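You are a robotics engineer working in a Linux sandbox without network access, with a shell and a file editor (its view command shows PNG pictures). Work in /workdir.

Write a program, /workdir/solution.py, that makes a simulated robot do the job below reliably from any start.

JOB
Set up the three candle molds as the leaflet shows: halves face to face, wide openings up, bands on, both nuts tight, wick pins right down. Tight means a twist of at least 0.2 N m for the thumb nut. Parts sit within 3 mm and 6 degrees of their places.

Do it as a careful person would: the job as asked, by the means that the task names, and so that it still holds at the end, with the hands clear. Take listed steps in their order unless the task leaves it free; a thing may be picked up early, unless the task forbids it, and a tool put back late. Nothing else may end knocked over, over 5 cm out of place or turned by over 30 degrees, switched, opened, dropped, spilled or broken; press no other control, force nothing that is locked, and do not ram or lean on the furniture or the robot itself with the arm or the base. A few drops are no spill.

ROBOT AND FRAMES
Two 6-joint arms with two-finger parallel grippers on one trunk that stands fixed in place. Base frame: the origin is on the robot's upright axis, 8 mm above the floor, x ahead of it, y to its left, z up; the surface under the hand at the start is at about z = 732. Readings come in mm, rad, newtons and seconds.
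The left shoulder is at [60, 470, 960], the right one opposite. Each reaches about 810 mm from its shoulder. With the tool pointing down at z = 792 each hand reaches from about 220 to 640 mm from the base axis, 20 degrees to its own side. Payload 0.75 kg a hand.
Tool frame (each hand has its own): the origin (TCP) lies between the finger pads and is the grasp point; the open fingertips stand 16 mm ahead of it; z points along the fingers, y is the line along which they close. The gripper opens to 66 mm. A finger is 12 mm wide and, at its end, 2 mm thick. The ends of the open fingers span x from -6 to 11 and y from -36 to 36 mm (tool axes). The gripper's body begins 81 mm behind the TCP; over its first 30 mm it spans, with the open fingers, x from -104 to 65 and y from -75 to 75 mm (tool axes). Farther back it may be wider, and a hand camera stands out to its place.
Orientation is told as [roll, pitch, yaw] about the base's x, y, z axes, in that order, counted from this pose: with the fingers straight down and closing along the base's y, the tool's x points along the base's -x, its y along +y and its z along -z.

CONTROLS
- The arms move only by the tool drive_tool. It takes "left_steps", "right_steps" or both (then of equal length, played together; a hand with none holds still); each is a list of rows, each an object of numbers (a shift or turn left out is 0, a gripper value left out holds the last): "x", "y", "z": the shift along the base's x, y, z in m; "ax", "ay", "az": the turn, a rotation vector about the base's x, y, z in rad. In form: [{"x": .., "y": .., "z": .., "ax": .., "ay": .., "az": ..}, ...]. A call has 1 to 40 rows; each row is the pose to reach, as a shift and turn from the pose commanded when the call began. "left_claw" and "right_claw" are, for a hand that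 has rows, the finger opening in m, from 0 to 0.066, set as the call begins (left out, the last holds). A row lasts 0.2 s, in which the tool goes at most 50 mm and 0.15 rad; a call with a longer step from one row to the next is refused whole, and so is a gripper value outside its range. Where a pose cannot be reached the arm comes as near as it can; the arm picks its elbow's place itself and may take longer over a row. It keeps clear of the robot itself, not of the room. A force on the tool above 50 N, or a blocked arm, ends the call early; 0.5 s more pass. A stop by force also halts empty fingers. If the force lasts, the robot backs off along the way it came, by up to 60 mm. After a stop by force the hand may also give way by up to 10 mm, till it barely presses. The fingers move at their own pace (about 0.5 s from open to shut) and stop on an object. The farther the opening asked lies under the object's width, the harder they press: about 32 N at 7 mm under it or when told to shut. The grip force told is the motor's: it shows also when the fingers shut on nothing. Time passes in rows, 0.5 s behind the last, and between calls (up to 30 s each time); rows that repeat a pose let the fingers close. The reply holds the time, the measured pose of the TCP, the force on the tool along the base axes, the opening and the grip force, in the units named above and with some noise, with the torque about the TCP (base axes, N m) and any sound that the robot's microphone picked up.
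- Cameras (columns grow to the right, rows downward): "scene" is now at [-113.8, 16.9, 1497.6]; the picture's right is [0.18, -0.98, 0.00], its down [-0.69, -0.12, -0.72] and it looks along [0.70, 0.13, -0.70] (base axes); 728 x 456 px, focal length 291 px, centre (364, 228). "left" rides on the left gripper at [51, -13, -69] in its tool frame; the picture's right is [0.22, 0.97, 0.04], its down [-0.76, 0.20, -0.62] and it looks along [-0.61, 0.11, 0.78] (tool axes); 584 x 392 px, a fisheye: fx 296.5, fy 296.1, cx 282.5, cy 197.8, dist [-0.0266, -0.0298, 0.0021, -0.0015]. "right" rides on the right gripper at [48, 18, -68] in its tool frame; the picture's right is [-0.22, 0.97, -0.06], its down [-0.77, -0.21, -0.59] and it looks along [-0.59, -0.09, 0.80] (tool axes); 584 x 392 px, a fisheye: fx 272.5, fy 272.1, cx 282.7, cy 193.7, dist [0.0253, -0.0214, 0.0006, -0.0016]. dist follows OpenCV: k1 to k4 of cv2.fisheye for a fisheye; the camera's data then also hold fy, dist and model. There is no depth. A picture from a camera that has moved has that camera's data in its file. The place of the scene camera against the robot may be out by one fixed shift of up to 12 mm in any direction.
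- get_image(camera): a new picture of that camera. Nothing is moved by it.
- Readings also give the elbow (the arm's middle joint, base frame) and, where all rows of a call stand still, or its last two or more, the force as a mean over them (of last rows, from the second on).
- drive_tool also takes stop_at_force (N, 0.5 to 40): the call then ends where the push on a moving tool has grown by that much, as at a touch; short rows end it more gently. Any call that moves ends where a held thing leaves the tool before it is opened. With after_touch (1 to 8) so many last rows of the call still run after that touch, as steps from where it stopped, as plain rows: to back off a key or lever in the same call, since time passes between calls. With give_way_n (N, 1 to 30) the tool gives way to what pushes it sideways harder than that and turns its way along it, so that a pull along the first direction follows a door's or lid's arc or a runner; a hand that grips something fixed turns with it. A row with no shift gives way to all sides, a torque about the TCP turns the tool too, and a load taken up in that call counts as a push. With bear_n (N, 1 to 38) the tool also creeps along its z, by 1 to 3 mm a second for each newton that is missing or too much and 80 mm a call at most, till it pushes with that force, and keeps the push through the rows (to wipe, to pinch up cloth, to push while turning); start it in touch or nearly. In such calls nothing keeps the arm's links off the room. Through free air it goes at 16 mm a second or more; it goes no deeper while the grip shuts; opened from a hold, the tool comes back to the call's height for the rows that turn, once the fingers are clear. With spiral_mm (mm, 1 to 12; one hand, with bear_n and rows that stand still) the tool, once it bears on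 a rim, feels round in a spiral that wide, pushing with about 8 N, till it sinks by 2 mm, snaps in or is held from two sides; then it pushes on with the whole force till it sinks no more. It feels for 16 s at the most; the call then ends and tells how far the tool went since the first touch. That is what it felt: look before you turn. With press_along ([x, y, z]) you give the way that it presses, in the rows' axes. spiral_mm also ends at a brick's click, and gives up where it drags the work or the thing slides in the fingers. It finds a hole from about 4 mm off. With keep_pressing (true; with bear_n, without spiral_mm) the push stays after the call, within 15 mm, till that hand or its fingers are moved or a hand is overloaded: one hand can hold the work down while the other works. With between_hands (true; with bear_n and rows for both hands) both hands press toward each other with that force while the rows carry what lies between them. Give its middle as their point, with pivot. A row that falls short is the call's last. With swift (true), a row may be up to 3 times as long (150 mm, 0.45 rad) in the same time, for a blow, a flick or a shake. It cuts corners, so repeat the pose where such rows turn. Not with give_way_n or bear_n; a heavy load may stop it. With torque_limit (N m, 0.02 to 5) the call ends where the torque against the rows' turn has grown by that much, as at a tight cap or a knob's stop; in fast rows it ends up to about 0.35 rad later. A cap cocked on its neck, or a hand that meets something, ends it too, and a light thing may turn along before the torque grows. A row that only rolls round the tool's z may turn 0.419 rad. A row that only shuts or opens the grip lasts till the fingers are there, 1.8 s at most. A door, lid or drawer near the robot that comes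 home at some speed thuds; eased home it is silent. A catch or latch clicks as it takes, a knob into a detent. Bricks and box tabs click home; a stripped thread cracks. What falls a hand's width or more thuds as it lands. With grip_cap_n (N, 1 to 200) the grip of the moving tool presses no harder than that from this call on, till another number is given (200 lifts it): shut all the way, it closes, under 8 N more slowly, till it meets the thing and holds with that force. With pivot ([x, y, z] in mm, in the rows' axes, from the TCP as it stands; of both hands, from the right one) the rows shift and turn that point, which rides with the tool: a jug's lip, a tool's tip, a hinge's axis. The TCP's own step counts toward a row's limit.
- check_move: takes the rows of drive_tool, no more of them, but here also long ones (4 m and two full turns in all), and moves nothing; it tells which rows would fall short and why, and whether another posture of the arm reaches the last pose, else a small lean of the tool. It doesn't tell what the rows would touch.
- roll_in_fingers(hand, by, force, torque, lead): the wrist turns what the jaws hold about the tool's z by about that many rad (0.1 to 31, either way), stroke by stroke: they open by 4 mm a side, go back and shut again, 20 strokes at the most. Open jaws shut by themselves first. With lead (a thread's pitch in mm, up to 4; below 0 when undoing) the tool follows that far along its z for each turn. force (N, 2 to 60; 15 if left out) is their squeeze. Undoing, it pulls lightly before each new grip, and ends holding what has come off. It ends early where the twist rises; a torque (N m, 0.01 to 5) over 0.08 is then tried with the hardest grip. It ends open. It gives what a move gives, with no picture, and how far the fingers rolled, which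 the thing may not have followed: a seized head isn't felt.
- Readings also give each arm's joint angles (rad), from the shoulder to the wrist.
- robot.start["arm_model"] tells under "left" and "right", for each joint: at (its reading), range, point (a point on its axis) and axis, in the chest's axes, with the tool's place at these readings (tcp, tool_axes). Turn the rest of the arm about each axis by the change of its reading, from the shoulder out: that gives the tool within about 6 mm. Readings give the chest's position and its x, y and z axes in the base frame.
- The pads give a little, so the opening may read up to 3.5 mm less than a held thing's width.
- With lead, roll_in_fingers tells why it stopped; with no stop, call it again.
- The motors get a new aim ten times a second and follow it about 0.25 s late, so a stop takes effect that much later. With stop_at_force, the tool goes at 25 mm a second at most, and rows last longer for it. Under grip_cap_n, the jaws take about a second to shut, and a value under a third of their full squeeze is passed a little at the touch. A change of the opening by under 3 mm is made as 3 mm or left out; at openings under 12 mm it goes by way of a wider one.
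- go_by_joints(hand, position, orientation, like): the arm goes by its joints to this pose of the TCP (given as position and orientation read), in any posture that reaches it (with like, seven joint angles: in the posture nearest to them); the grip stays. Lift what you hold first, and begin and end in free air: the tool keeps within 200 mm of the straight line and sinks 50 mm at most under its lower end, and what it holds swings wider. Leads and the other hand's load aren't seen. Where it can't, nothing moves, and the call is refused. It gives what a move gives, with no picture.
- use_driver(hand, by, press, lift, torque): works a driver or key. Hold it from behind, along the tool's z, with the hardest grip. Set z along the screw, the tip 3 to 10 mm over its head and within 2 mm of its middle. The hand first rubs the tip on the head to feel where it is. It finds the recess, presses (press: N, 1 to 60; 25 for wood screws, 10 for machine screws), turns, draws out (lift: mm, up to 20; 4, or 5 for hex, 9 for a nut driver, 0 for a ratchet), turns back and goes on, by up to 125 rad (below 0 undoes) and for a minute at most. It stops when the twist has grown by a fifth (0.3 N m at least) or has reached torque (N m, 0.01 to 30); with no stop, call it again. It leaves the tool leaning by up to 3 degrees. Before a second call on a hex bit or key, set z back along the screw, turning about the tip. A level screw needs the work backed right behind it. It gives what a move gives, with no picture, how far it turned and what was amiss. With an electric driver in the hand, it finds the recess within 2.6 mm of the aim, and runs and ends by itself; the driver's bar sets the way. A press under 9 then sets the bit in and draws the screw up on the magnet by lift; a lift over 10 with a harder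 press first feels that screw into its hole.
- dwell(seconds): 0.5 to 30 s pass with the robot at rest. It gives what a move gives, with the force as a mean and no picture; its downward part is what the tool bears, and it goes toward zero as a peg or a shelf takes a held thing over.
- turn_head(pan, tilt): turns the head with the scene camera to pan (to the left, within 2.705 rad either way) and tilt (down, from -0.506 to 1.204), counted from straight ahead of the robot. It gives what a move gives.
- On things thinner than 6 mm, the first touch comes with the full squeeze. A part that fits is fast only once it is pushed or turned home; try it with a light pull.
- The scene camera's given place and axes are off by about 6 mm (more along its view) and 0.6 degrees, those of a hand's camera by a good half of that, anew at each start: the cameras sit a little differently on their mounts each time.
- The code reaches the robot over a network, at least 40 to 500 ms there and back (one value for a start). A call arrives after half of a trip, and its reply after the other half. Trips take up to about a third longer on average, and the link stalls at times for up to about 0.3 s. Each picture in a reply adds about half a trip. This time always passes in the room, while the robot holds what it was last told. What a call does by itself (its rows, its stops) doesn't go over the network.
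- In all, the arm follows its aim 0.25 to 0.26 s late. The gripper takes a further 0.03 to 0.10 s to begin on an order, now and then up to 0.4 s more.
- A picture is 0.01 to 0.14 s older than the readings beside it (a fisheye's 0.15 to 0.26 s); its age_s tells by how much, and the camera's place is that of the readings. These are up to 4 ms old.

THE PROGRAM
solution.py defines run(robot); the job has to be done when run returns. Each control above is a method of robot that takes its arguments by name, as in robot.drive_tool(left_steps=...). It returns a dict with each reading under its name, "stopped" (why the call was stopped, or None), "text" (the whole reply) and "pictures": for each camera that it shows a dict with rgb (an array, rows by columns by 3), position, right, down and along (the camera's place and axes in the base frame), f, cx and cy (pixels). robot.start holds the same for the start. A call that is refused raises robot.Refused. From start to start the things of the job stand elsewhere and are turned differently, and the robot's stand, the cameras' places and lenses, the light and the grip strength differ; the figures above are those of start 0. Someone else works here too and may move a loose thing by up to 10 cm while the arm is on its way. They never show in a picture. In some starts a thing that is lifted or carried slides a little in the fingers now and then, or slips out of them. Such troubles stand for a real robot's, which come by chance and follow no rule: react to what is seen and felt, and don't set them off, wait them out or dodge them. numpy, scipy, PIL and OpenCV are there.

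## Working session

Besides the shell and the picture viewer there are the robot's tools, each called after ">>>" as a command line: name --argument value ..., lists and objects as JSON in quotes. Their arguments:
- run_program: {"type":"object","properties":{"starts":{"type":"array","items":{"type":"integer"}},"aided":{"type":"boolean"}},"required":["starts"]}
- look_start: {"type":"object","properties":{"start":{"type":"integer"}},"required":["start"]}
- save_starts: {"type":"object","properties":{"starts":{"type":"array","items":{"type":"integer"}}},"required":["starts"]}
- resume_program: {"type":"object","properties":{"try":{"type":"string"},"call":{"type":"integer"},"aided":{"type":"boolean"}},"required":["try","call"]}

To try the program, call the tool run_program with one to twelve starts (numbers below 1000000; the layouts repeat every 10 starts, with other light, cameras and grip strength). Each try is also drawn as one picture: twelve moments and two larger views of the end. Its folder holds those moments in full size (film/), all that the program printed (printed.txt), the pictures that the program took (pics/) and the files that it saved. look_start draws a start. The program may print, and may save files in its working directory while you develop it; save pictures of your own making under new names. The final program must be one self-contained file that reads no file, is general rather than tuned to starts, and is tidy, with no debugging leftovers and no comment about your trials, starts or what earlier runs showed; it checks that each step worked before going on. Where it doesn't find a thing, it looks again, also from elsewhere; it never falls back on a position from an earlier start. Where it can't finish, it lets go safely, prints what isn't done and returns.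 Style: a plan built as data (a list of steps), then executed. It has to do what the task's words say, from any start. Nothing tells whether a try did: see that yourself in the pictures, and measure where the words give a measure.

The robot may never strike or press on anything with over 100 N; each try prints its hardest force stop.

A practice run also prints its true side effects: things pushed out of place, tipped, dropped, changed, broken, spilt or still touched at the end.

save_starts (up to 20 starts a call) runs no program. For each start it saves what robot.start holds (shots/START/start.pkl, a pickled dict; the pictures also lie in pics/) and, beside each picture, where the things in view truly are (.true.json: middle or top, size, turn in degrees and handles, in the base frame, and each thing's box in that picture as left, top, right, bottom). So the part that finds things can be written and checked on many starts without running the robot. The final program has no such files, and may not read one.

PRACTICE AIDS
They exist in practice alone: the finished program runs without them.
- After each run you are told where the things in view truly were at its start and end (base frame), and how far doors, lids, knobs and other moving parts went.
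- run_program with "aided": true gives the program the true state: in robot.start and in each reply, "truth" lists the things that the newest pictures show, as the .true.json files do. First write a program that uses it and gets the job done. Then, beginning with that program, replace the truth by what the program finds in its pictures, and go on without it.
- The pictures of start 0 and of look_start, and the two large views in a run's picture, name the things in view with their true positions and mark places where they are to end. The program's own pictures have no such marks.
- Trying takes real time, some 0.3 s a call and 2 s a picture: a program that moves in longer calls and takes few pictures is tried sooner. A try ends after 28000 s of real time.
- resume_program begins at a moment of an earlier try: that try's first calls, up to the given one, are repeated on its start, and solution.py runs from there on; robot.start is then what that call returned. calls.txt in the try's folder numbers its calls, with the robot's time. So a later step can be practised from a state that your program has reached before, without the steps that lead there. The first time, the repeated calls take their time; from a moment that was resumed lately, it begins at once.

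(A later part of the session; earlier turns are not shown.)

```bash
cd /workdir && cat src/a_geometry.py src/b_shapes.py src/k_plan.py
```

```text
import itertools
from collections import Counter, namedtuple
from contextlib import suppress
from functools import lru_cache

import cv2
import numpy as np
from scipy import ndimage
from scipy.linalg import block_diag
from scipy.spatial import ConvexHull, cKDTree

# --------------------------------------------------------------------------
# Poses (4 x 4 matrices, mm) and arm kinematics
# --------------------------------------------------------------------------

DEG = np.pi / 180
X, Y, Z = np.eye(3)
HANDS = ("left", "right")
TABLE_ROUGHLY = 736
TOOL_DOWN = np.diag([-1.0, 1.0, -1.0])
norm = np.linalg.norm
chance = np.random.default_rng(0)


def unit(v):
    v = np.asarray(v, float)
    return v / np.maximum(norm(v, axis=-1, keepdims=True), 1e-12)


def rot(vector):
    return cv2.Rodrigues(np.array(vector, float))[0]


def rotvec(R):
    axis = np.array([R[2, 1] - R[1, 2], R[0, 2] - R[2, 0], R[1, 0] - R[0, 1]]) / 2
    sine, cosine = norm(axis), (np.trace(R) - 1) / 2
    if sine < 1e-6:
        return axis if cosine > 0 else np.pi * unit((R + np.eye(3))[np.argmax(np.diag(R))])
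    return axis / sine * np.arctan2(sine, cosine)


def skew(v):
    return np.array([[0, -v[2], v[1]], [v[2], 0, -v[0]], [-v[1], v[0], 0]])


def pose(p=(0, 0, 0), R=None):
    T = np.eye(4)
    T[:3, 3] = p
    if R is not None:
        T[:3, :3] = R
    return T


def inverse(T):
    return pose(-T[:3, 3] @ T[:3, :3], T[:3, :3].T)


def apply(T, points):
    return np.asarray(points, float) @ T[:3, :3].T + T[:3, 3]


def shifted(T, by):
    return pose(T[:3, 3] + by, T[:3, :3])


def backed(T, mm):
    return shifted(T, -mm * T[:3, 2])


def turned(T, vector, about):
    R = rot(vector)
    return pose(about - R @ about, R) @ T


def exp(step):
    return pose(step[:3], rot(step[3:6]))


def log(T):
    return np.r_[T[:3, 3], rotvec(T[:3, :3])]


def between(T0, T1, count):
    """That many poses evenly from one pose to another, both included."""
    step = log(inverse(T0) @ T1)
    return [T0 @ exp(share * step) for share in np.linspace(0, 1, count)]


def adjoint(T):
    A = np.zeros((6, 6))
    A[:3, :3] = A[3:, 3:] = T[:3, :3]
    A[:3, 3:] = skew(T[:3, 3]) @ T[:3, :3]
    return A


def spread(mm, degrees):
    """Covariance of a pose from its standard deviations."""
    return np.diag(np.r_[np.ones(3) * mm, np.ones(3) * DEG * degrees] ** 2)


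def angle(u, v):
    return np.arccos(np.clip(unit(u) @ unit(v), -1, 1))


def heading(v):
    return np.arctan2(v[1], v[0])


def wrap(a, period=2 * np.pi):
    return (a + period / 2) % period - period / 2


def ramp(value, low, high):
    return np.clip((value - low) / (high - low), 0, 1)


def read_pose(reply, side):
    roll, pitch, yaw = reply[side + "_orientation"]
    return pose(reply[side + "_position"], rot(yaw * Z) @ rot(pitch * Y) @ rot(roll * X) @ TOOL_DOWN)


class Linkage:
    """Waist, shoulder, elbow, forearm roll, wrist pitch and tool roll of one arm."""

    AXES = (Z, Y, Y, Z, Y, Z)

    def __init__(self, start, side):
        model = start["arm_model"][side]
        points = np.array(model["point"])
        self.shoulder = points[1] + np.round(start["chest position"])
        self.upper = norm(points[3] - points[1])
        self.fore = norm(points[5] - points[3])
        self.hand = norm(model["tcp"] - points[5])
        self.bend = angle(points[3] - points[1], Z) - model["at"][1]
        self.limits = np.delete(model["range"], 2, axis=0)
        self.links = [0 * Z, self.upper * rot(self.bend * Y) @ Z, self.fore * Z, 0 * Z, 0 * Z, self.hand * Z]

    def chain(self, q):
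        """The tool pose, the joints' places and the joints' axes."""
        p, R = self.shoulder, np.eye(3)
        places, axes = [], []
        for value, axis, link in zip(q, self.AXES, self.links):
            places.append(p)
            axes.append(R @ axis)
            R = R @ rot(value * axis)
            p = p + R @ link
        return pose(p, R), np.array(places), np.array(axes)

    def forward(self, q):
        return self.chain(q)[0]

    def motion(self, q):
        """How the tool moves, in its own frame, with each joint."""
        T, places, axes = self.chain(q)
        return np.c_[np.cross(axes, T[:3, 3] - places) @ T[:3, :3], axes @ T[:3, :3]].T

    def joints(self, T):
        """Elbow-up joint angles for a tool pose; a pose out of reach gives a straight elbow."""
        wrist = T[:3, 3] - self.hand * T[:3, 2] - self.shoulder
        span = max(norm(wrist), 50.0)
        slope = angle(wrist, Z)
        a, b = self.upper, self.fore
        upper = slope - np.arccos(min(1, (a * a + span * span - b * b) / (2 * a * span)))
        fore = slope + np.arccos(min(1, (b * b + span * span - a * a) / (2 * b * span)))
        M = (rot(heading(wrist) * Z) @ rot(fore * Y)).T @ T[:3, :3]
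        return np.array([heading(wrist), upper - self.bend, fore - upper + self.bend,
                         heading(M[:, 2]), angle(M[:, 2], Z), np.arctan2(M[2, 1], -M[2, 0])])

    def slack(self, q):
        """How far (rad) the joints are from their ends, a straight elbow and a straight wrist."""
        return min((q - self.limits[:, 0]).min(), (self.limits[:, 1] - q).min(),
                   q[2] - self.bend - 0.15, q[4] - 0.15)
# --------------------------------------------------------------------------
# Shapes of the parts and of the hand
# --------------------------------------------------------------------------

# Sizes hold for a kit whose base is 300 long; the kit's scale is measured.
# A part's origin is the middle of its underside, its x the long way.
SOCKETS, STUDS = (-85, 0, 85), (-135, 135)
BASE_TOP, BRIDGE_TOP, STUD_TOP = 20, 132, 148

PLAIN, BLUE, BROWN, BRASS, RED, WHITE, BLACK, HOLLOW, STEEL = range(9)


class Solid:
    """A convex body, as its corners and its bounding planes."""

    def __init__(self, corners, planes=None):
        self.corners = np.array(corners, float)
        self.planes = np.unique(ConvexHull(self.corners).equations.round(5), axis=0) if planes is None else planes
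        self.centre = self.corners.mean(0)
        self.radius = norm(self.corners - self.centre, axis=1).max()

    def placed(self, T, scale=1.0):
        normals = self.planes[:, :3] @ T[:3, :3].T
        return Solid(apply(T, scale * self.corners), np.c_[normals, scale * self.planes[:, 3] - normals @ T[:3, 3]])

    def distance(self, points):
        """Roughly how far each point lies outside."""
        return (self.planes[:, :3] @ points.T + self.planes[:, 3:]).max(0)


def block(low, high):
    return Solid(list(itertools.product(*zip(low, high))))


def balls(centres, radius):
    return np.c_[centres, np.broadcast_to(radius, len(centres))]


class Shape:
    """A part's outline, as points along its edges, and the solids that it is made of.

    Each point has the edge's direction, the normals of the two faces that meet there,
    a signed radius where it stands for the side of a cylinder, its length of edge and its look.
    """

    def __init__(self, look, step):
        self.look, self.step = look, step
        self.rows, self.solids = [], []

    def edge(self, p, q, first, second, look=None, radius=0.0):
        p, q = np.array(p, float), np.array(q, float)
        count = max(2, round(norm(q - p) / self.step))
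        for t in (np.arange(count) + 0.5) / count:
            self.rows.append(np.r_[p + t * (q - p), unit(q - p), first, second, radius,
                                   norm(q - p) / count, self.look if look is None else look])

    def frame(self, low, high, z, up, out=1, look=None):
        (x0, y0), (x1, y1) = low[:2], high[:2]
        self.edge((x0, y0, z), (x1, y0, z), up * Z, -out * Y, look)
        self.edge((x0, y1, z), (x1, y1, z), up * Z, out * Y, look)
        self.edge((x0, y0, z), (x0, y1, z), up * Z, -out * X, look)
        self.edge((x1, y0, z), (x1, y1, z), up * Z, out * X, look)

    def box(self, low, high, solid=True):
        self.frame(low, high, low[2], -1)
        self.frame(low, high, high[2], 1)
        for (x, sx), (y, sy) in itertools.product(((low[0], -1), (high[0], 1)), ((low[1], -1), (high[1], 1))):
            self.edge((x, y, low[2]), (x, y, high[2]), sx * X, sy * Y)
        if solid:
            self.solids.append(block(low, high))

    def rim(self, centre, radius, up, out=1, look=None, arc=2 * np.pi):
        count = max(10, round(arc * radius / self.step))
        for a in (np.arange(count) + 0.5) / count * arc:
            radial = np.array([np.cos(a), np.sin(a), 0])
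            self.rows.append(np.r_[centre + radius * radial, np.cross(Z, radial), up * Z, out * radial, 0,
                                   arc * radius / count, self.look if look is None else look])

    def rod(self, x, z0, z1, radius, look=None):
        for side in (-1, 1):
            self.edge((x, 0, z0), (x, 0, z1), 0 * Z, 0 * Z, look, side * radius)
        self.solids.append(Solid([(x + radius * np.cos(a), radius * np.sin(a), z)
                                  for a in np.arange(10) * np.pi / 5 for z in (z0, z1)]))

    def erase(self, where):
        self.rows = [row for row in self.rows if not where(*row[:3])]

    def resting(self, R, point):
        """The pose in which the finished shape, so turned, rests with its middle over a point."""
        return pose(point - R @ self.middle * (1, 1, 0) - (self.corners @ R[2]).min() * Z, R)

    def scaled(self, scale=1.0):
        """The finished shape at that scale."""
        self.rows = rows = np.asarray(self.rows)
        shape = Shape(self.look, self.step)
        shape.along, shape.first, shape.second = (rows[:, i:i + 3] for i in (3, 6, 9))
        shape.points, shape.radius, shape.length = scale * rows[:, :3], scale * rows[:, 12], scale * rows[:, 13]
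        shape.looks = rows[:, 14].astype(int)
        shape.solids = [solid.placed(np.eye(4), scale) for solid in self.solids]
        shape.corners = np.vstack([solid.corners for solid in shape.solids] or [shape.points])
        shape.low, shape.high = shape.corners.min(0), shape.corners.max(0)
        shape.middle = (shape.low + shape.high) / 2
        return shape


def base_shape():
    shape = Shape(PLAIN, 5)
    shape.box((-150, -36, 0), (150, 36, BASE_TOP))
    shape.erase(lambda x, y, z: z == 0)
    for x in SOCKETS:
        shape.frame((x - 21.6, -19.6), (x + 21.6, 19.6), BASE_TOP, 1, -1, HOLLOW)
    for x in STUDS:
        shape.rod(x, BASE_TOP, STUD_TOP, 4, STEEL)
    return shape


def half_shape():
    """The groove faces -y; the ledge for the band is on the back."""
    shape = Shape(BLUE, 3)
    shape.box((-21, -9.5, 0), (21, 9.5, 90))
    shape.erase(lambda x, y, z: z > 89 and y < 0 and abs(x) < 11.5)
    shape.rim((0, -9.5, 90), 11, 1, -1, PLAIN, np.pi)
    for x in (-11, 11):
        shape.edge((x, -9.5, 30), (x, -9.5, 89), -Y, -Y, PLAIN)
    shape.edge((-16, 12.5, 66), (16, 12.5, 66), Y, Y, PLAIN)
    shape.solids.append(block((-16, 9.5, 60), (16, 12.5, 66)))
    return shape


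def band_shape():
    shape = Shape(BROWN, 4)
    shape.box((-24.8, -22.9, 0), (24.8, 22.9, 14), solid=False)
    shape.frame((-21.8, -19.9), (21.8, 19.9), 14, 1, -1)
    shape.frame((-21.8, -19.9), (21.8, 19.9), 0, -1, -1, PLAIN)
    for side in (-1, 1):
        shape.solids += [block((-24.8, side * 19.9, 0), (24.8, side * 22.9, 14)),
                         block((side * 21.8, -22.9, 0), (side * 24.8, 22.9, 14))]
    return shape


def plate_shape():
    shape = Shape(WHITE, 5)
    shape.box((-150, -26, 0), (150, 26, 8))
    shape.step = 2.5
    for x in SOCKETS + STUDS:
        shape.rim((x, 0, 8), 4.4 if x in STUDS else 10.5, 1, -1, HOLLOW)
    return shape


def bridge_shape():
    shape = Shape(BLACK, 4)
    shape.box((-150, -8, 14), (150, 8, 26))
    for x in STUDS:
        shape.box((x - 12, -8, 0), (x + 12, 8, 14))
    shape.erase(lambda x, y, z: z == 14 and 122 < abs(x) < 149)
    for x in SOCKETS + STUDS:
        shape.rim((x, 0, 26), 4.4 if x in STUDS else 2.3, 1, -1, PLAIN)
    return shape


def nut_shape():
    shape = Shape(BRASS, 2.5)
    shape.rod(0, 3, 14, 14)
    shape.rim((0, 0, 3), 14, -1)
    shape.rim((0, 0, 14), 14, 1)
    shape.rim((0, 0, 14), 4, 1, -1, PLAIN)
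    shape.solids.append(block((-5, -5, 0), (5, 5, 3)))
    return shape


def pin_shape():
    shape = Shape(RED, 2.5)
    shape.rod(0, 123, 137, 7.5)
    shape.rim((0, 0, 122.6), 7.3, -1)
    shape.rim((0, 0, 137.3), 7.2, 1)
    shape.rod(0, 2, 123, 1.5, STEEL)
    return shape


# One finger in the tool frame, y counted outward from the edge with which it grips.
TIP = np.array([3.2, 0.0, 15.25])
FINGER = (
    [(8.1, 0, 15.25), (-1.7, 0, 15.25), (8.1, 2.1, 15.25), (-1.7, 2.1, 15.25), (19.3, 5.5, -40), (19.3, 26.3, -40),
     (-26.5, 6.9, -54), (-21.5, 26.3, -40), (-21, 7, -81), (-21, 27, -81), (21, 7, -81), (21, 27, -81)],
    [(x, y, z) for y in (6, 27) for x, z in ((19, -38), (26, -44), (28.5, -51), (26, -58), (19, -61))],
)
FINGERS = [(side, Solid(np.array(piece) * (1, side, 1))) for side in (-1, 1) for piece in FINGER]
HAND_BODY = [block((-32, -75, -115), (32, 75, -81)), block((-40, -50, -230), (40, 50, -110)),
             block((-104, -25, -150), (0, 25, -81)), block((30, -30, -115), (66, 30, -60))]

# The slab on which the robot's arms stand.
SLAB = block((-300, -650, 600), (186, 650, 833))
SLAB_EDGE = balls(np.linspace((186, -650, 833), (186, 650, 833), 130), 0)


def hand_solids(opening):
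    return [solid.placed(pose(side * opening / 2 * Y)) for side, solid in FINGERS] + HAND_BODY


def fingers_shape(opening):
    """The edges of both fingers that a hand camera sees against the background."""
    shape = Shape(BLACK, 2.0)
    corners = np.array([(8.1, 0, 15.25), (-1.67, 0, 15.23), (-25.09, 6.52, -50),
                        (8.1, 2.11, 15.25), (16.21, 19.73, -25)])
    for side in (-1, 1):
        front, back, root, outer, flank = (corners + (0, opening / 2, 0)) * (1, side, 1)
        inward = unit((0, -side, -0.1))
        shape.edge(front, back, inward, Z)
        shape.edge(back, root, inward, unit((-1, 0, 0.35)))
        shape.edge(outer, flank, unit((1, 0, 0.2)), unit((0, side, 0.43)))
    return shape.scaled()


def turns(axis, *degrees):
    return [rot(d * DEG * np.asarray(axis)) for d in degrees]


# count: how many there are; yaws: the headings to try; rests: which ways up it may lie, from upright to upside down;
# lean, raised: how far (degrees, mm) it may tilt or lie above the table; twins: turns that look much alike.
Kind = namedtuple("Kind", "shape count yaws rests lean raised twins")
AS_IS, FLIPS = turns(X, 0), turns(X, 180) + turns(Y, 180)
KINDS = {
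    "plate": Kind(plate_shape(), 1, range(0, 180, 3), AS_IS, 2, 20, AS_IS),
    "bridge": Kind(bridge_shape(), 1, range(0, 180, 3), turns(X, 0, 90, -90, 180), 2, 10, AS_IS),
    "base": Kind(base_shape(), 1, range(0, 180, 3), AS_IS, 0.1, 0.2, AS_IS),
    "half": Kind(half_shape(), 6, range(0, 360, 20), turns(X, 0, 90, -90) + turns(Y, 90, -90, 180), 2, 8,
                 turns(Z, *range(0, 360, 20)) + FLIPS),
    "pin": Kind(pin_shape(), 3, range(0, 360, 10), turns(X, 0, 87), 3, 15, AS_IS),
    "nut": Kind(nut_shape(), 2, range(0, 360, 20), turns(X, 0, 90, 180), 4, 10, AS_IS),
    "band": Kind(band_shape(), 3, range(0, 180, 10), turns(X, 0, 90) + turns(Y, 90), 6, 10,
                 turns(Z, *range(0, 180, 30))),
}
LOOSE_KINDS = [name for name in KINDS if name != "base"]
# --------------------------------------------------------------------------
# The plan, in the leaflet's order, and its execution
# --------------------------------------------------------------------------

Step = namedtuple("Step", "title action seat", defaults=[None])
MOLDS = dict(zip(("left", "middle", "right"), SOCKETS))
NUTS = {side: Seat("nut", (x, 0, 140.4), 0, 7.6) for side, x in zip(HANDS, STUDS)}
PLAN = [
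    Step("find the parts", Job.survey),
    Step("bring the base within reach", Job.bring_base),
    *(Step(f"stand the {mold} rear half in the base", Job.fit, Seat("half", (x, 9.8, 8), 0, 12, (-7, -7, 3)))
      for mold, x in MOLDS.items()),
    *(Step(f"stand the {mold} front half against it", Job.fit, Seat("half", (x, -9.5, 8), 180, 12, (-10, 0, 0)))
      for mold, x in MOLDS.items()),
    *(Step(f"slide the {mold} band on", Job.fit, Seat("band", (x, 0, 74), 0, 24)) for mold, x in MOLDS.items()),
    Step("lay the pouring plate over the studs", Job.fit, Seat("plate", (0, 0, 98), 0, 50)),
    Step("set the pin bridge on the plate", Job.fit, Seat("bridge", (0, 0, 106), 0, 42)),
    Step("set the left nut on its stud", Job.fit, NUTS["left"]),
    Step("run the left nut down", Job.run_down, NUTS["left"]),
    Step("set the right nut on its stud", Job.fit, NUTS["right"]),
    Step("run the right nut down", Job.run_down, NUTS["right"]),
    Step("bring the right nut onto the bridge", Job.touch_down, NUTS["right"]),
    Step("tighten the left nut", Job.tighten, NUTS["left"]),
    Step("tighten the right nut", Job.tighten, NUTS["right"]),
    Step("check that the left nut is still tight", Job.tighten, NUTS["left"]),
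    *(Step(f"push the {mold} wick pin right down", Job.fit, Seat("pin", (x, 0, 10), 0, 122))
      for mold, x in MOLDS.items()),
]
TRIES_PER_STEP, SETBACKS_IN_ALL = 10, 40


def still_holds(step, job):
    if step.action is Job.bring_base:
        return bool(job.seated()) or job.base_within_reach()
    return step.seat is None or job.occupant(step.seat) is not None


def run(robot):
    job, done, setbacks, failed = Job(robot), set(), Counter(), None
    job, done = restore(job, done)  # DEV
    while max(setbacks.values(), default=0) < TRIES_PER_STEP and sum(setbacks.values()) < SETBACKS_IN_ALL:
        step = failed
        try:
            if failed:
                job.recover(failed, setbacks[failed])
            done = {step for step in done if still_holds(step, job)}
            step = next((step for step in PLAN if step not in done), None)
            if step is None:
                break
            begin(job, step, done)  # DEV
            step.action(job, *[step.seat] * bool(step.seat))
            done.add(step)
            job.snags.clear()
            failed = None
        except (Trouble, robot.Refused) as trouble:
            print(f"Setback in '{step.title}': {trouble}")
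            note('SETBACK', trouble)  # DEV
            setbacks[step] += 1
            failed = step
    job.withdraw()
    left = [step.title for step in PLAN if step not in done]
    print("Not done: " + "; ".join(left) if left else "The molds are set up.")
```

```bash
cd /workdir && cat src/c_vision.py src/d_belief.py
```

```text
# --------------------------------------------------------------------------
# Pictures, and fitting a shape's outline to them
# --------------------------------------------------------------------------

# Per look: how much redness, yellowness and log brightness speak for it,
# the least such level inside the part, and the step across an edge that counts in full.
CUES = np.array([
    (0, 0, 0, -9, 1), (-1, 0, 0, 0.12, 0.13), (1, 0.3, -0.15, 0.2, 0.08), (0, 1, -0.15, 0.24, 0.12),
    (1, 0, 0, 0.22, 0.15), (0, 0, 1, -9, 0.15), (0, 0, -1, -9, 0.2), (0, 0, 1, -9, 0.06), (0, 0, 0, -9, 1)], np.float32)
DIRECTIONS, WIDEST_SHIFT = 16, 100
KEEP_SCORE, NEW_SCORE, CLEAR_SCORE = 0.55, 0.68, 0.8


class View:
    """One picture with its lens."""

    def __init__(self, picture):
        self.rgb = cv2.GaussianBlur(np.asarray(picture["rgb"], np.float32), (0, 0), 0.6)
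        self.focal = np.array([picture["f"], picture.get("fy", picture["f"])])
        self.centre = np.array([picture["cx"], picture["cy"]]) - 0.5
        self.lens = np.array(picture["dist"]) if picture.get("model") == "fisheye" else None
        u, _, v = np.linalg.svd(np.array([picture[k] for k in ("right", "down", "along")]).T)
        self.given = pose(picture["position"], u @ v)
        self.size = np.array(self.rgb.shape[1::-1])
        r, g, b = cv2.split(cv2.GaussianBlur(self.rgb, (0, 0), 0.6))
        self.tones = cv2.merge([(r - g) / (r + g + 12), (g - b) / (g + b + 12), np.log((r + g + b + 30) / 400)])
        soft = cv2.GaussianBlur(self.tones, (0, 0), 0.9)
        self.slopes = [cv2.Sobel(soft, -1, dx, 1 - dx, scale=0.5) for dx in (1, 0)]
        self.responses = {}

    def project(self, points):
        """Pixels of points given in the camera frame."""
        flat, depth = points[..., :2], points[..., 2:]
        if self.lens is None:
            return flat / np.maximum(depth, 1e-3) * self.focal + self.centre
        radius = np.sqrt((flat * flat).sum(-1, keepdims=True)) + 1e-9
        theta = np.arctan2(radius, depth)
        t, k = np.minimum(theta, 1.2) ** 2, self.lens
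        bent = theta * (1 + t * (k[0] + t * (k[1] + t * (k[2] + t * k[3]))))
        return flat * (bent / radius) * self.focal + self.centre

    def shows(self, points, margin=4):
        pixels = self.project(points)
        inside = ((pixels > margin) & (pixels < self.size - 1 - margin)).all(-1)
        return inside & (points[..., 2] > (0.52 + margin / 350) * norm(points, axis=-1))

    @staticmethod
    def sample(image, pixels):
        return cv2.remap(image, np.asarray(pixels, np.float32), None, cv2.INTER_LINEAR,
                         borderMode=cv2.BORDER_REPLICATE)

    def response(self, look, direction):
        """A padded map of how much each pixel looks like an edge of that look facing that way."""
        if (look, direction) not in self.responses:
            nx, ny, _ = map(float, rot(direction * 2 * np.pi / DIRECTIONS * Z)[:, 0])
            steps = -nx * self.slopes[0] - ny * self.slopes[1]
            mix, (level, full) = CUES[look, :3], CUES[look, 3:]
            if mix.any():
                inside = np.roll(self.tones @ mix, (round(2.5 * ny), round(2.5 * nx)), (0, 1))
                strength = np.maximum(steps @ mix, 0) / full * ramp(inside, level - 0.1, level + 0.02)
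            else:
                strength = np.maximum.reduce(cv2.split(np.abs(steps))) / 0.15
            self.responses[look, direction] = np.pad((255 * strength / (strength + 0.6)).astype("u1"), 2 * WIDEST_SHIFT)
        return self.responses[look, direction]


def hidden(points, solids, margin=0.0, short=0.0):
    """Which points lie behind one of the solids (all in the camera frame)."""
    result = np.zeros(len(points), bool)
    ends = 1 - short / norm(points, axis=1)
    for solid in solids:
        rate = solid.planes[:, :3] @ points.T + 1e-9
        cross = (margin - solid.planes[:, 3:]) / rate
        enter = np.where(rate < 0, cross, 0).max(0)
        leave = np.where(rate > 0, cross, 9).min(0)
        result |= np.maximum(enter, 0) < np.minimum(leave, ends)
    return result


def in_the_way(solids, points):
    """Those of the solids that may hide one of the points (all in the camera frame)."""
    rays = unit(points)
    return [solid for solid in solids
            if solid.centre @ solid.centre - max(0, (rays @ solid.centre).max()) ** 2 < (solid.radius + 15) ** 2]


class Outline:
    """The edge points of a shape that show in a view when it lies at T in the camera frame."""

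    def __init__(self, view, shape, T, screens=()):
        sight = unit(inverse(T)[:3, 3] - shape.points)
        side = unit(np.cross(shape.along, sight))
        curved = shape.radius != 0
        local = shape.points + side * shape.radius[:, None]
        first, second = (sight * shape.first).sum(1), (sight * shape.second).sum(1)
        points = apply(T, local)
        keep = np.flatnonzero(curved | (np.maximum(first, second) > 0.03))
        keep = keep[~hidden(points[keep], [solid.placed(T) for solid in shape.solids], -0.3)]
        facing = len(keep)
        keep = keep[view.shows(points[keep])]
        keep = keep[~hidden(points[keep], screens, 0.6, 3.0)]
        self.count, self.share = len(keep), len(keep) / max(facing, 1)
        self.local, points, looks = local[keep], points[keep], shape.looks[keep]
        self.border = (curved | (np.minimum(first, second) < 0.03))[keep] | (looks == HOLLOW)
        self.looks = np.where(self.border, looks, PLAIN)
        self.pixels = view.project(points)
        slide = np.stack([view.project(points + 0.01 * axis) - self.pixels for axis in T[:3, :3].T], -1) / 0.01
        along = np.einsum("nij,nj->ni", slide, shape.along[keep])
        outward = np.where(curved[:, None], side * shape.radius[:, None],
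                           np.where(((first > second) | (shape.looks == HOLLOW))[:, None], shape.second, shape.first))
        self.normals = unit(along[:, ::-1] * (1, -1))
        across = np.einsum("ni,nij->nj", self.normals, slide)
        flip = np.where((across * outward[keep]).sum(1) < 0, -1.0, 1.0)[:, None]
        self.normals, across = self.normals * flip, across * flip
        self.jacobian = np.c_[across, np.cross(self.local, across)]
        self.flow = np.concatenate([slide, np.cross(self.local[:, None], slide)], -1)
        self.length = np.minimum(norm(along, axis=1) * shape.length[keep], 10)
        self.weight = self.length * np.where(self.border & (looks != STEEL), 1, 0.35)

    def scores(self, view, span):
        """How well the outline lies on edges when shifted by up to span pixels down and right."""
        directions = np.rint(heading(self.normals.T) * DIRECTIONS / (2 * np.pi)).astype(int) % DIRECTIONS
        corners = np.rint(self.pixels).astype(int) + 2 * WIDEST_SHIFT - span
        total = np.zeros((2 * span + 1, 2 * span + 1), np.uint16)
        picks = np.searchsorted(np.cumsum(self.weight), (np.arange(80) + 0.5) / 80 * self.weight.sum())
        for (col, row), look, direction in zip(corners[picks].tolist(), self.looks[picks], directions[picks]):
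            total += view.response(look, direction)[row:row + len(total), col:col + len(total)]
        return total / (255.0 * len(picks))

    def edges(self, view, reach):
        """The likeliest edges across each point: their offsets (pixels) and their quality."""
        offsets = np.arange(-reach - 3, reach + 4)
        line = self.pixels[:, None] + offsets[:, None] * self.normals[:, None]
        beside = (self.normals[:, ::-1] * (1, -1) * np.minimum(self.length / 3, 2)[:, None])[:, None]
        rgb = sum(view.sample(view.rgb, line + k * beside) for k in (-1, 0, 1)) / 3
        slope = norm(rgb[:, 3:-1] - rgb[:, 1:-3], axis=2)
        before, here, after = slope[:, :-2], slope[:, 1:-1], slope[:, 2:]
        mix, level, full = np.split(CUES[self.looks], (3, 4), axis=1)
        tone = np.einsum("nkc,nc->nk", view.sample(view.tones, line), mix)
        inner, outer = tone[:, 1:-5], tone[:, 5:-1]
        cue = ramp(inner, level - 0.1, level + 0.02) * (0.1 + 0.9 * ramp(inner - outer, 0, full))
        quality = ramp(here, 2.5, 12) * np.where(mix.any(1)[:, None], cue, 1) * ((here >= before) & (here > after))
        best = np.argsort(-quality * (1 + here / (here + 40)), axis=1)[:, :4]
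        exact = offsets[3:-3] + 0.5 * (after - before) / np.maximum(2 * here - before - after, 1e-6)
        return np.take_along_axis(np.clip(exact, -99, 99), best, 1), np.take_along_axis(quality, best, 1)


class Fit:
    """A shape's pose in the camera frame, refined from a guess by pulling its outline onto edges.

    score is the share of the outline that lies on fitting edges, extent the outline's length in pixels,
    share how much of it is in plain sight, and information the inverse covariance from the picture alone.
    """

    def __init__(self, view, shape, prior, cov, screens, start=None, reach=6):
        self.T = prior if start is None else start
        self.score = self.extent = self.share = self.surprise = 0.0
        stiffness = block_diag(np.linalg.inv(cov), 1 / 0.25 ** 2)
        for width, blurs in ((reach + 3, np.geomspace(reach / 1.6, 1.2, 6)), (4, (1.5, 1.2, 1)), (3, (0.9, 0.8, 0.8))):
            outline = Outline(view, shape, self.T, screens)
            if outline.count < 8:
                return
            offsets, quality = outline.edges(view, width)
            J = np.c_[outline.jacobian, outline.border]
            strayed = np.r_[log(inverse(prior) @ self.T), 0]
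            step = np.zeros(7)
            for blur in blurs:
                pull = quality * np.exp(-0.5 * ((offsets - (J @ step)[:, None]) / blur) ** 2)
                sharp = pull ** 2 + 1e-12
                target = (sharp * offsets).sum(1) / sharp.sum(1)
                found = pull.max(1)
                weight = outline.weight * found / (found + 0.25) / 2.0
                normal, right = (J.T * weight) @ J, (J.T * weight) @ target
                step = np.linalg.solve(normal + stiffness, right - stiffness @ strayed)
            self.T = self.T @ exp(step)
        right = right - normal @ step - stiffness[6] * step[6]
        through = normal[:6, 6] / (normal[6, 6] + stiffness[6, 6])
        self.information = normal[:6, :6] - np.outer(through, normal[6, :6])
        self.gradient = right[:6] - through * right[6]
        self.extent, self.share = outline.weight.sum(), outline.share
        self.score = outline.weight @ np.minimum(1.3 * found, 1) / self.extent
        strayed = log(inverse(prior) @ self.T)
        self.surprise = strayed @ stiffness[:6, :6] @ strayed
        self.outline, self.found = outline, found  # DEV

    def merit(self):
        return self.score - 0.004 * self.surprise

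    def good(self):
        return self.merit() > KEEP_SCORE and self.surprise < 30


def peaks(scores, least):
    """The shifts (right, down) at which a square map of scores has peaks, best first, with their scores."""
    rows, cols = np.nonzero((scores == ndimage.maximum_filter(scores, 5)) & (scores > least))
    return [(np.array([cols[i], rows[i]]) - len(scores) // 2, scores[rows[i], cols[i]])
            for i in np.argsort(-scores[rows, cols])]


def match(view, shape, prior, cov, screens, restarts=0):
    """The best fit within what the covariance allows: from shifts across the picture, then from random poses."""
    screens = in_the_way(screens, apply(prior, shape.points))
    outline = Outline(view, shape, prior, screens)
    if outline.count < 8:
        return Fit(view, shape, prior, cov, screens)
    flow = outline.flow.mean(0)
    wander = flow @ cov @ flow.T + 0.25 * np.eye(2)
    gain = cov @ flow.T @ np.linalg.inv(wander)
    left = np.einsum("ni,ij,nj->n", outline.jacobian, cov - gain @ flow @ cov, outline.jacobian)
    reach = int(np.clip(2 + 1.5 * np.sqrt(left.mean()), 3, 12))
    span = int(min(3.5 * np.sqrt(wander.diagonal().max()), WIDEST_SHIFT))
    starts = [prior]
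    if span > 3:
        shifts = np.stack(np.meshgrid(*[np.arange(-span, span + 1)] * 2), -1)
        scores = outline.scores(view, span) - 0.004 * (shifts @ np.linalg.inv(wander) * shifts).sum(-1)
        starts = [prior @ exp(gain @ shift) for shift, _ in peaks(scores, scores.max() - 0.1)[:4]]
    best = max((Fit(view, shape, prior, cov, screens, start, reach) for start in starts), key=Fit.merit)
    for number, step in enumerate(chance.multivariate_normal(np.zeros(6), cov, restarts, check_valid="ignore")):
        if best.score > 0.95 - 0.3 * number / restarts:
            break
        start, width = (prior @ exp(step * (number > 0)), reach) if number % 2 == 0 else (best.T @ exp(step / 5), 3)
        best = max(best, Fit(view, shape, prior, cov, screens, start, width if number else 3), key=Fit.merit)
    return best


def search(view, camera, shape, rests, spots, screens):
    """Poses, likeliest first, in which a shape may rest over the spots; rests are its poses over the origin."""
    to_camera, guesses = inverse(camera), []
    telling = shape.points[shape.looks == shape.look].mean(0)
    mix, level = CUES[shape.look, :3], CUES[shape.look, 3]
    coloured = ndimage.maximum_filter(view.tones @ mix > level, 21 if shape.look == BROWN else 5)
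    cell = 36 if view.lens is None else 56
    for rest in rests:
        points = apply(to_camera, spots + apply(rest, telling))
        seen = np.flatnonzero(view.shows(points))
        pixels = np.rint(view.project(points[seen])).astype(int)
        likely = coloured[pixels[:, 1], pixels[:, 0]]
        cells = pixels[likely] // cell @ (1, 100)
        for number in np.unique(cells):
            T = shifted(rest, spots[seen[likely][cells == number]].mean(0))
            near = in_the_way(screens, apply(to_camera @ T, shape.corners))
            outline = Outline(view, shape, to_camera @ T, near)
            if outline.share < 0.5:
                continue
            flow = (outline.flow.mean(0)[:, :3] @ T[:3, :3].T)[:, :2]
            for shift, score in peaks(outline.scores(view, round(0.6 * cell)), 0.25)[:3]:
                guesses.append((score, shifted(T, np.r_[np.linalg.solve(flow, shift), 0])))
    return [T for _, T in sorted(guesses, key=lambda guess: -guess[0])]


def find_mount(shots, given):
    """A hand camera's pose in the tool frame, from (view, opening) pairs that show the fingers."""
    prior = inverse(given)
    shots = [(view, fingers_shape(opening)) for view, opening in shots]
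    shifts = np.array(list(itertools.product(np.arange(-11, 11.1, 0.5), repeat=3)))
    scores = -0.02 * (shifts ** 2).sum(1)
    for view, shape in shots:
        outline = Outline(view, shape, prior)
        directions = np.rint(heading(outline.normals.T) * DIRECTIONS / (2 * np.pi)).astype(int) % DIRECTIONS
        for point, direction in zip(outline.local[::3], directions[::3]):
            col, row = np.rint(view.project(apply(prior, point + shifts))).astype(int).T + 2 * WIDEST_SHIFT
            scores += view.response(BLACK, direction)[row, col] / 255
    T = prior @ pose(shifts[scores.argmax()])
    stiffness = np.linalg.inv(adjoint(given) @ spread(4, 0.25) @ adjoint(given).T)
    for reach in (6, 4, 3, 3):
        normal, right = stiffness.copy(), -stiffness @ log(inverse(prior) @ T)
        for view, shape in shots:
            outline = Outline(view, shape, T)
            offsets, quality = outline.edges(view, reach)
            weights = quality ** 2 / (1 + (3 * offsets / reach) ** 2)
            offset = np.take_along_axis(offsets, weights.argmax(1)[:, None], 1)[:, 0]
            weighted = outline.jacobian.T * weights.max(1) * outline.border / (reach / 2) ** 2
            normal += weighted @ outline.jacobian
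            right += weighted @ offset
        T = T @ exp(np.linalg.solve(normal, right))
    return inverse(T)
# --------------------------------------------------------------------------
# What is known: one Kalman filter over the arms' errors, the cameras and the parts
# --------------------------------------------------------------------------

class Belief:
    """The joint covariance of a changing set of unknowns, six numbers each."""

    def __init__(self):
        self.unknowns, self.cov = [], np.zeros((0, 0))

    def absorb(self, compare, information, gradient=0):
        """Take in an observation; compare() tells how far it lies from the estimate, and its Jacobian."""
        total = np.zeros(len(self.cov))
        for _ in range(3):
            miss, J = compare()
            shared = self.cov @ J.T
            gain = shared @ np.linalg.inv(np.eye(len(J)) + information @ J @ shared)
            step = gain @ (gradient + information @ (miss + J @ total)) - total
            for unknown, part in zip(self.unknowns, step.reshape(-1, 6)):
                unknown.nudge(part)
            total += step
            if np.abs(step).max() < 1:
                break
        self.cov -= gain @ information @ shared.T
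        self.cov = (self.cov + self.cov.T) / 2


class Unknown:
    def __init__(self, belief, value, cov):
        self.belief, self.value = belief, value
        belief.unknowns.append(self)
        belief.cov = block_diag(belief.cov, cov)

    def span(self):
        start = 6 * self.belief.unknowns.index(self)
        return slice(start, start + 6)

    def own(self):
        return np.eye(6, len(self.belief.cov), self.span().start)

    def nudge(self, step):
        self.value = self.value + step

    def loosen(self, noise):
        self.belief.cov[self.span(), self.span()] += noise

    def renew(self, J, noise=0):
        """From now on this unknown's error is J times the errors so far, plus noise."""
        cov, span = self.belief.cov, self.span()
        shared = J @ cov
        cov[span], cov[:, span] = shared, shared.T
        cov[span, span] = shared @ J.T + noise

    def forget(self):
        self.belief.cov = np.delete(np.delete(self.belief.cov, self.span(), 0), self.span(), 1)
        self.belief.unknowns.remove(self)


class Frame(Unknown):
    """An uncertain pose in its parent's frame, or in the robot's base frame if it has no parent."""

    def __init__(self, belief, parent, T, cov):
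        super().__init__(belief, T, cov)
        self.parent = parent

    def nudge(self, step):
        self.value = self.value @ exp(step)

    def pose(self):
        return self.value if self.parent is None else self.parent.pose() @ self.value

    def jacobian(self):
        return self.own() + (0 if self.parent is None else adjoint(inverse(self.value)) @ self.parent.jacobian())

    def seen_from(self, other):
        """The pose in another frame, and its Jacobian."""
        if other is None:
            return self.pose(), self.jacobian()
        T = inverse(other.pose()) @ self.pose()
        return T, self.jacobian() - adjoint(inverse(T)) @ other.jacobian()

    def attach(self, parent):
        self.value, J = self.seen_from(parent)
        self.parent = parent
        self.renew(J)


class Kit(Unknown):
    """What all parts share: their scale and the height of the table."""

    def __init__(self, belief):
        super().__init__(belief, np.array([1.0, TABLE_ROUGHLY, 0, 0, 0, 0]), np.diag([0.05, 12, 0, 0, 0, 0]) ** 2)
        self.shapes, self.shapes_scale = {}, 0

    scale = property(lambda self: self.value[0])
    table = property(lambda self: self.value[1])

    def shape(self, name):
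        if abs(self.scale - self.shapes_scale) > 1e-4:
            self.shapes, self.shapes_scale = {}, self.scale
        if name not in self.shapes:
            self.shapes[name] = KINDS[name].shape.scaled(self.shapes_scale)
        return self.shapes[name]


class Part(Frame):
    """One part; trust rises with each close picture that shows it where it is thought to be, and falls otherwise."""

    def __init__(self, kit, name, T, fallen=False):
        super().__init__(kit.belief, None, T, np.eye(6))
        self.kit, self.name, self.trust, self.seat, self.width = kit, name, 0, None, None
        self.rest_at(T, 40, 30, fallen)

    shape = property(lambda self: self.kit.shape(self.name))
    upright = property(lambda self: self.pose()[2, 2] > 0.9)

    def rest_at(self, T, mm, degrees, fallen=False):
        """Take it as resting on the table, about at T."""
        self.value = T
        self.renew(np.outer(np.r_[T[2, :3], 0, 0, 0], self.kit.own()[1]),
                   resting_cov(self.kit, self.name, T, mm, degrees, fallen))

    def middle(self):
        return apply(self.pose(), self.shape.middle)

    def solids(self):
        T = self.pose()
        return [solid.placed(T) for solid in self.shape.solids]

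    def cloud(self, T=None):
        """Balls (x, y, z, radius) along its edges, where it is or at another pose."""
        return balls(apply(self.pose() if T is None else T, self.shape.points), np.abs(self.shape.radius))

    def relabel(self, R):
        """Take it as turned by R about its middle."""
        swap = turned(np.eye(4), rotvec(R), self.shape.middle)
        self.value = self.value @ swap
        self.renew(adjoint(inverse(swap)) @ self.own())

    def unseat(self):
        self.seat = None
        self.attach(None)

    def slip(self, mm, degrees):
        """Allow for its having slid and turned between the fingers that hold it."""
        A = adjoint(inverse(self.value) @ pose(TIP / 2))
        self.loosen(A @ spread(mm * np.array((1, 0.3, 1)), degrees * np.array((0.3, 1, 0.3))) @ A.T)

    def shake(self, mm, degrees, about=None):
        """Allow for its having moved by about that much along and about the base frame's axes."""
        A = adjoint(inverse(self.pose()) @ pose(self.middle() if about is None else about))
        self.loosen(A @ spread(mm, degrees) @ A.T)


def resting_cov(kit, name, T, mm, degrees, fallen=False):
    """How far a part that rests about at T may lie from there; one that fell may lean on something."""
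    lean, raised = (12, 20) if fallen else (KINDS[name].lean, KINDS[name].raised)
    A = adjoint(inverse(T) @ pose(apply(T, kit.shape(name).middle * (1, 1, name != "base"))))
    return A @ spread((mm, mm, raised), (lean, lean, degrees)) @ A.T
```

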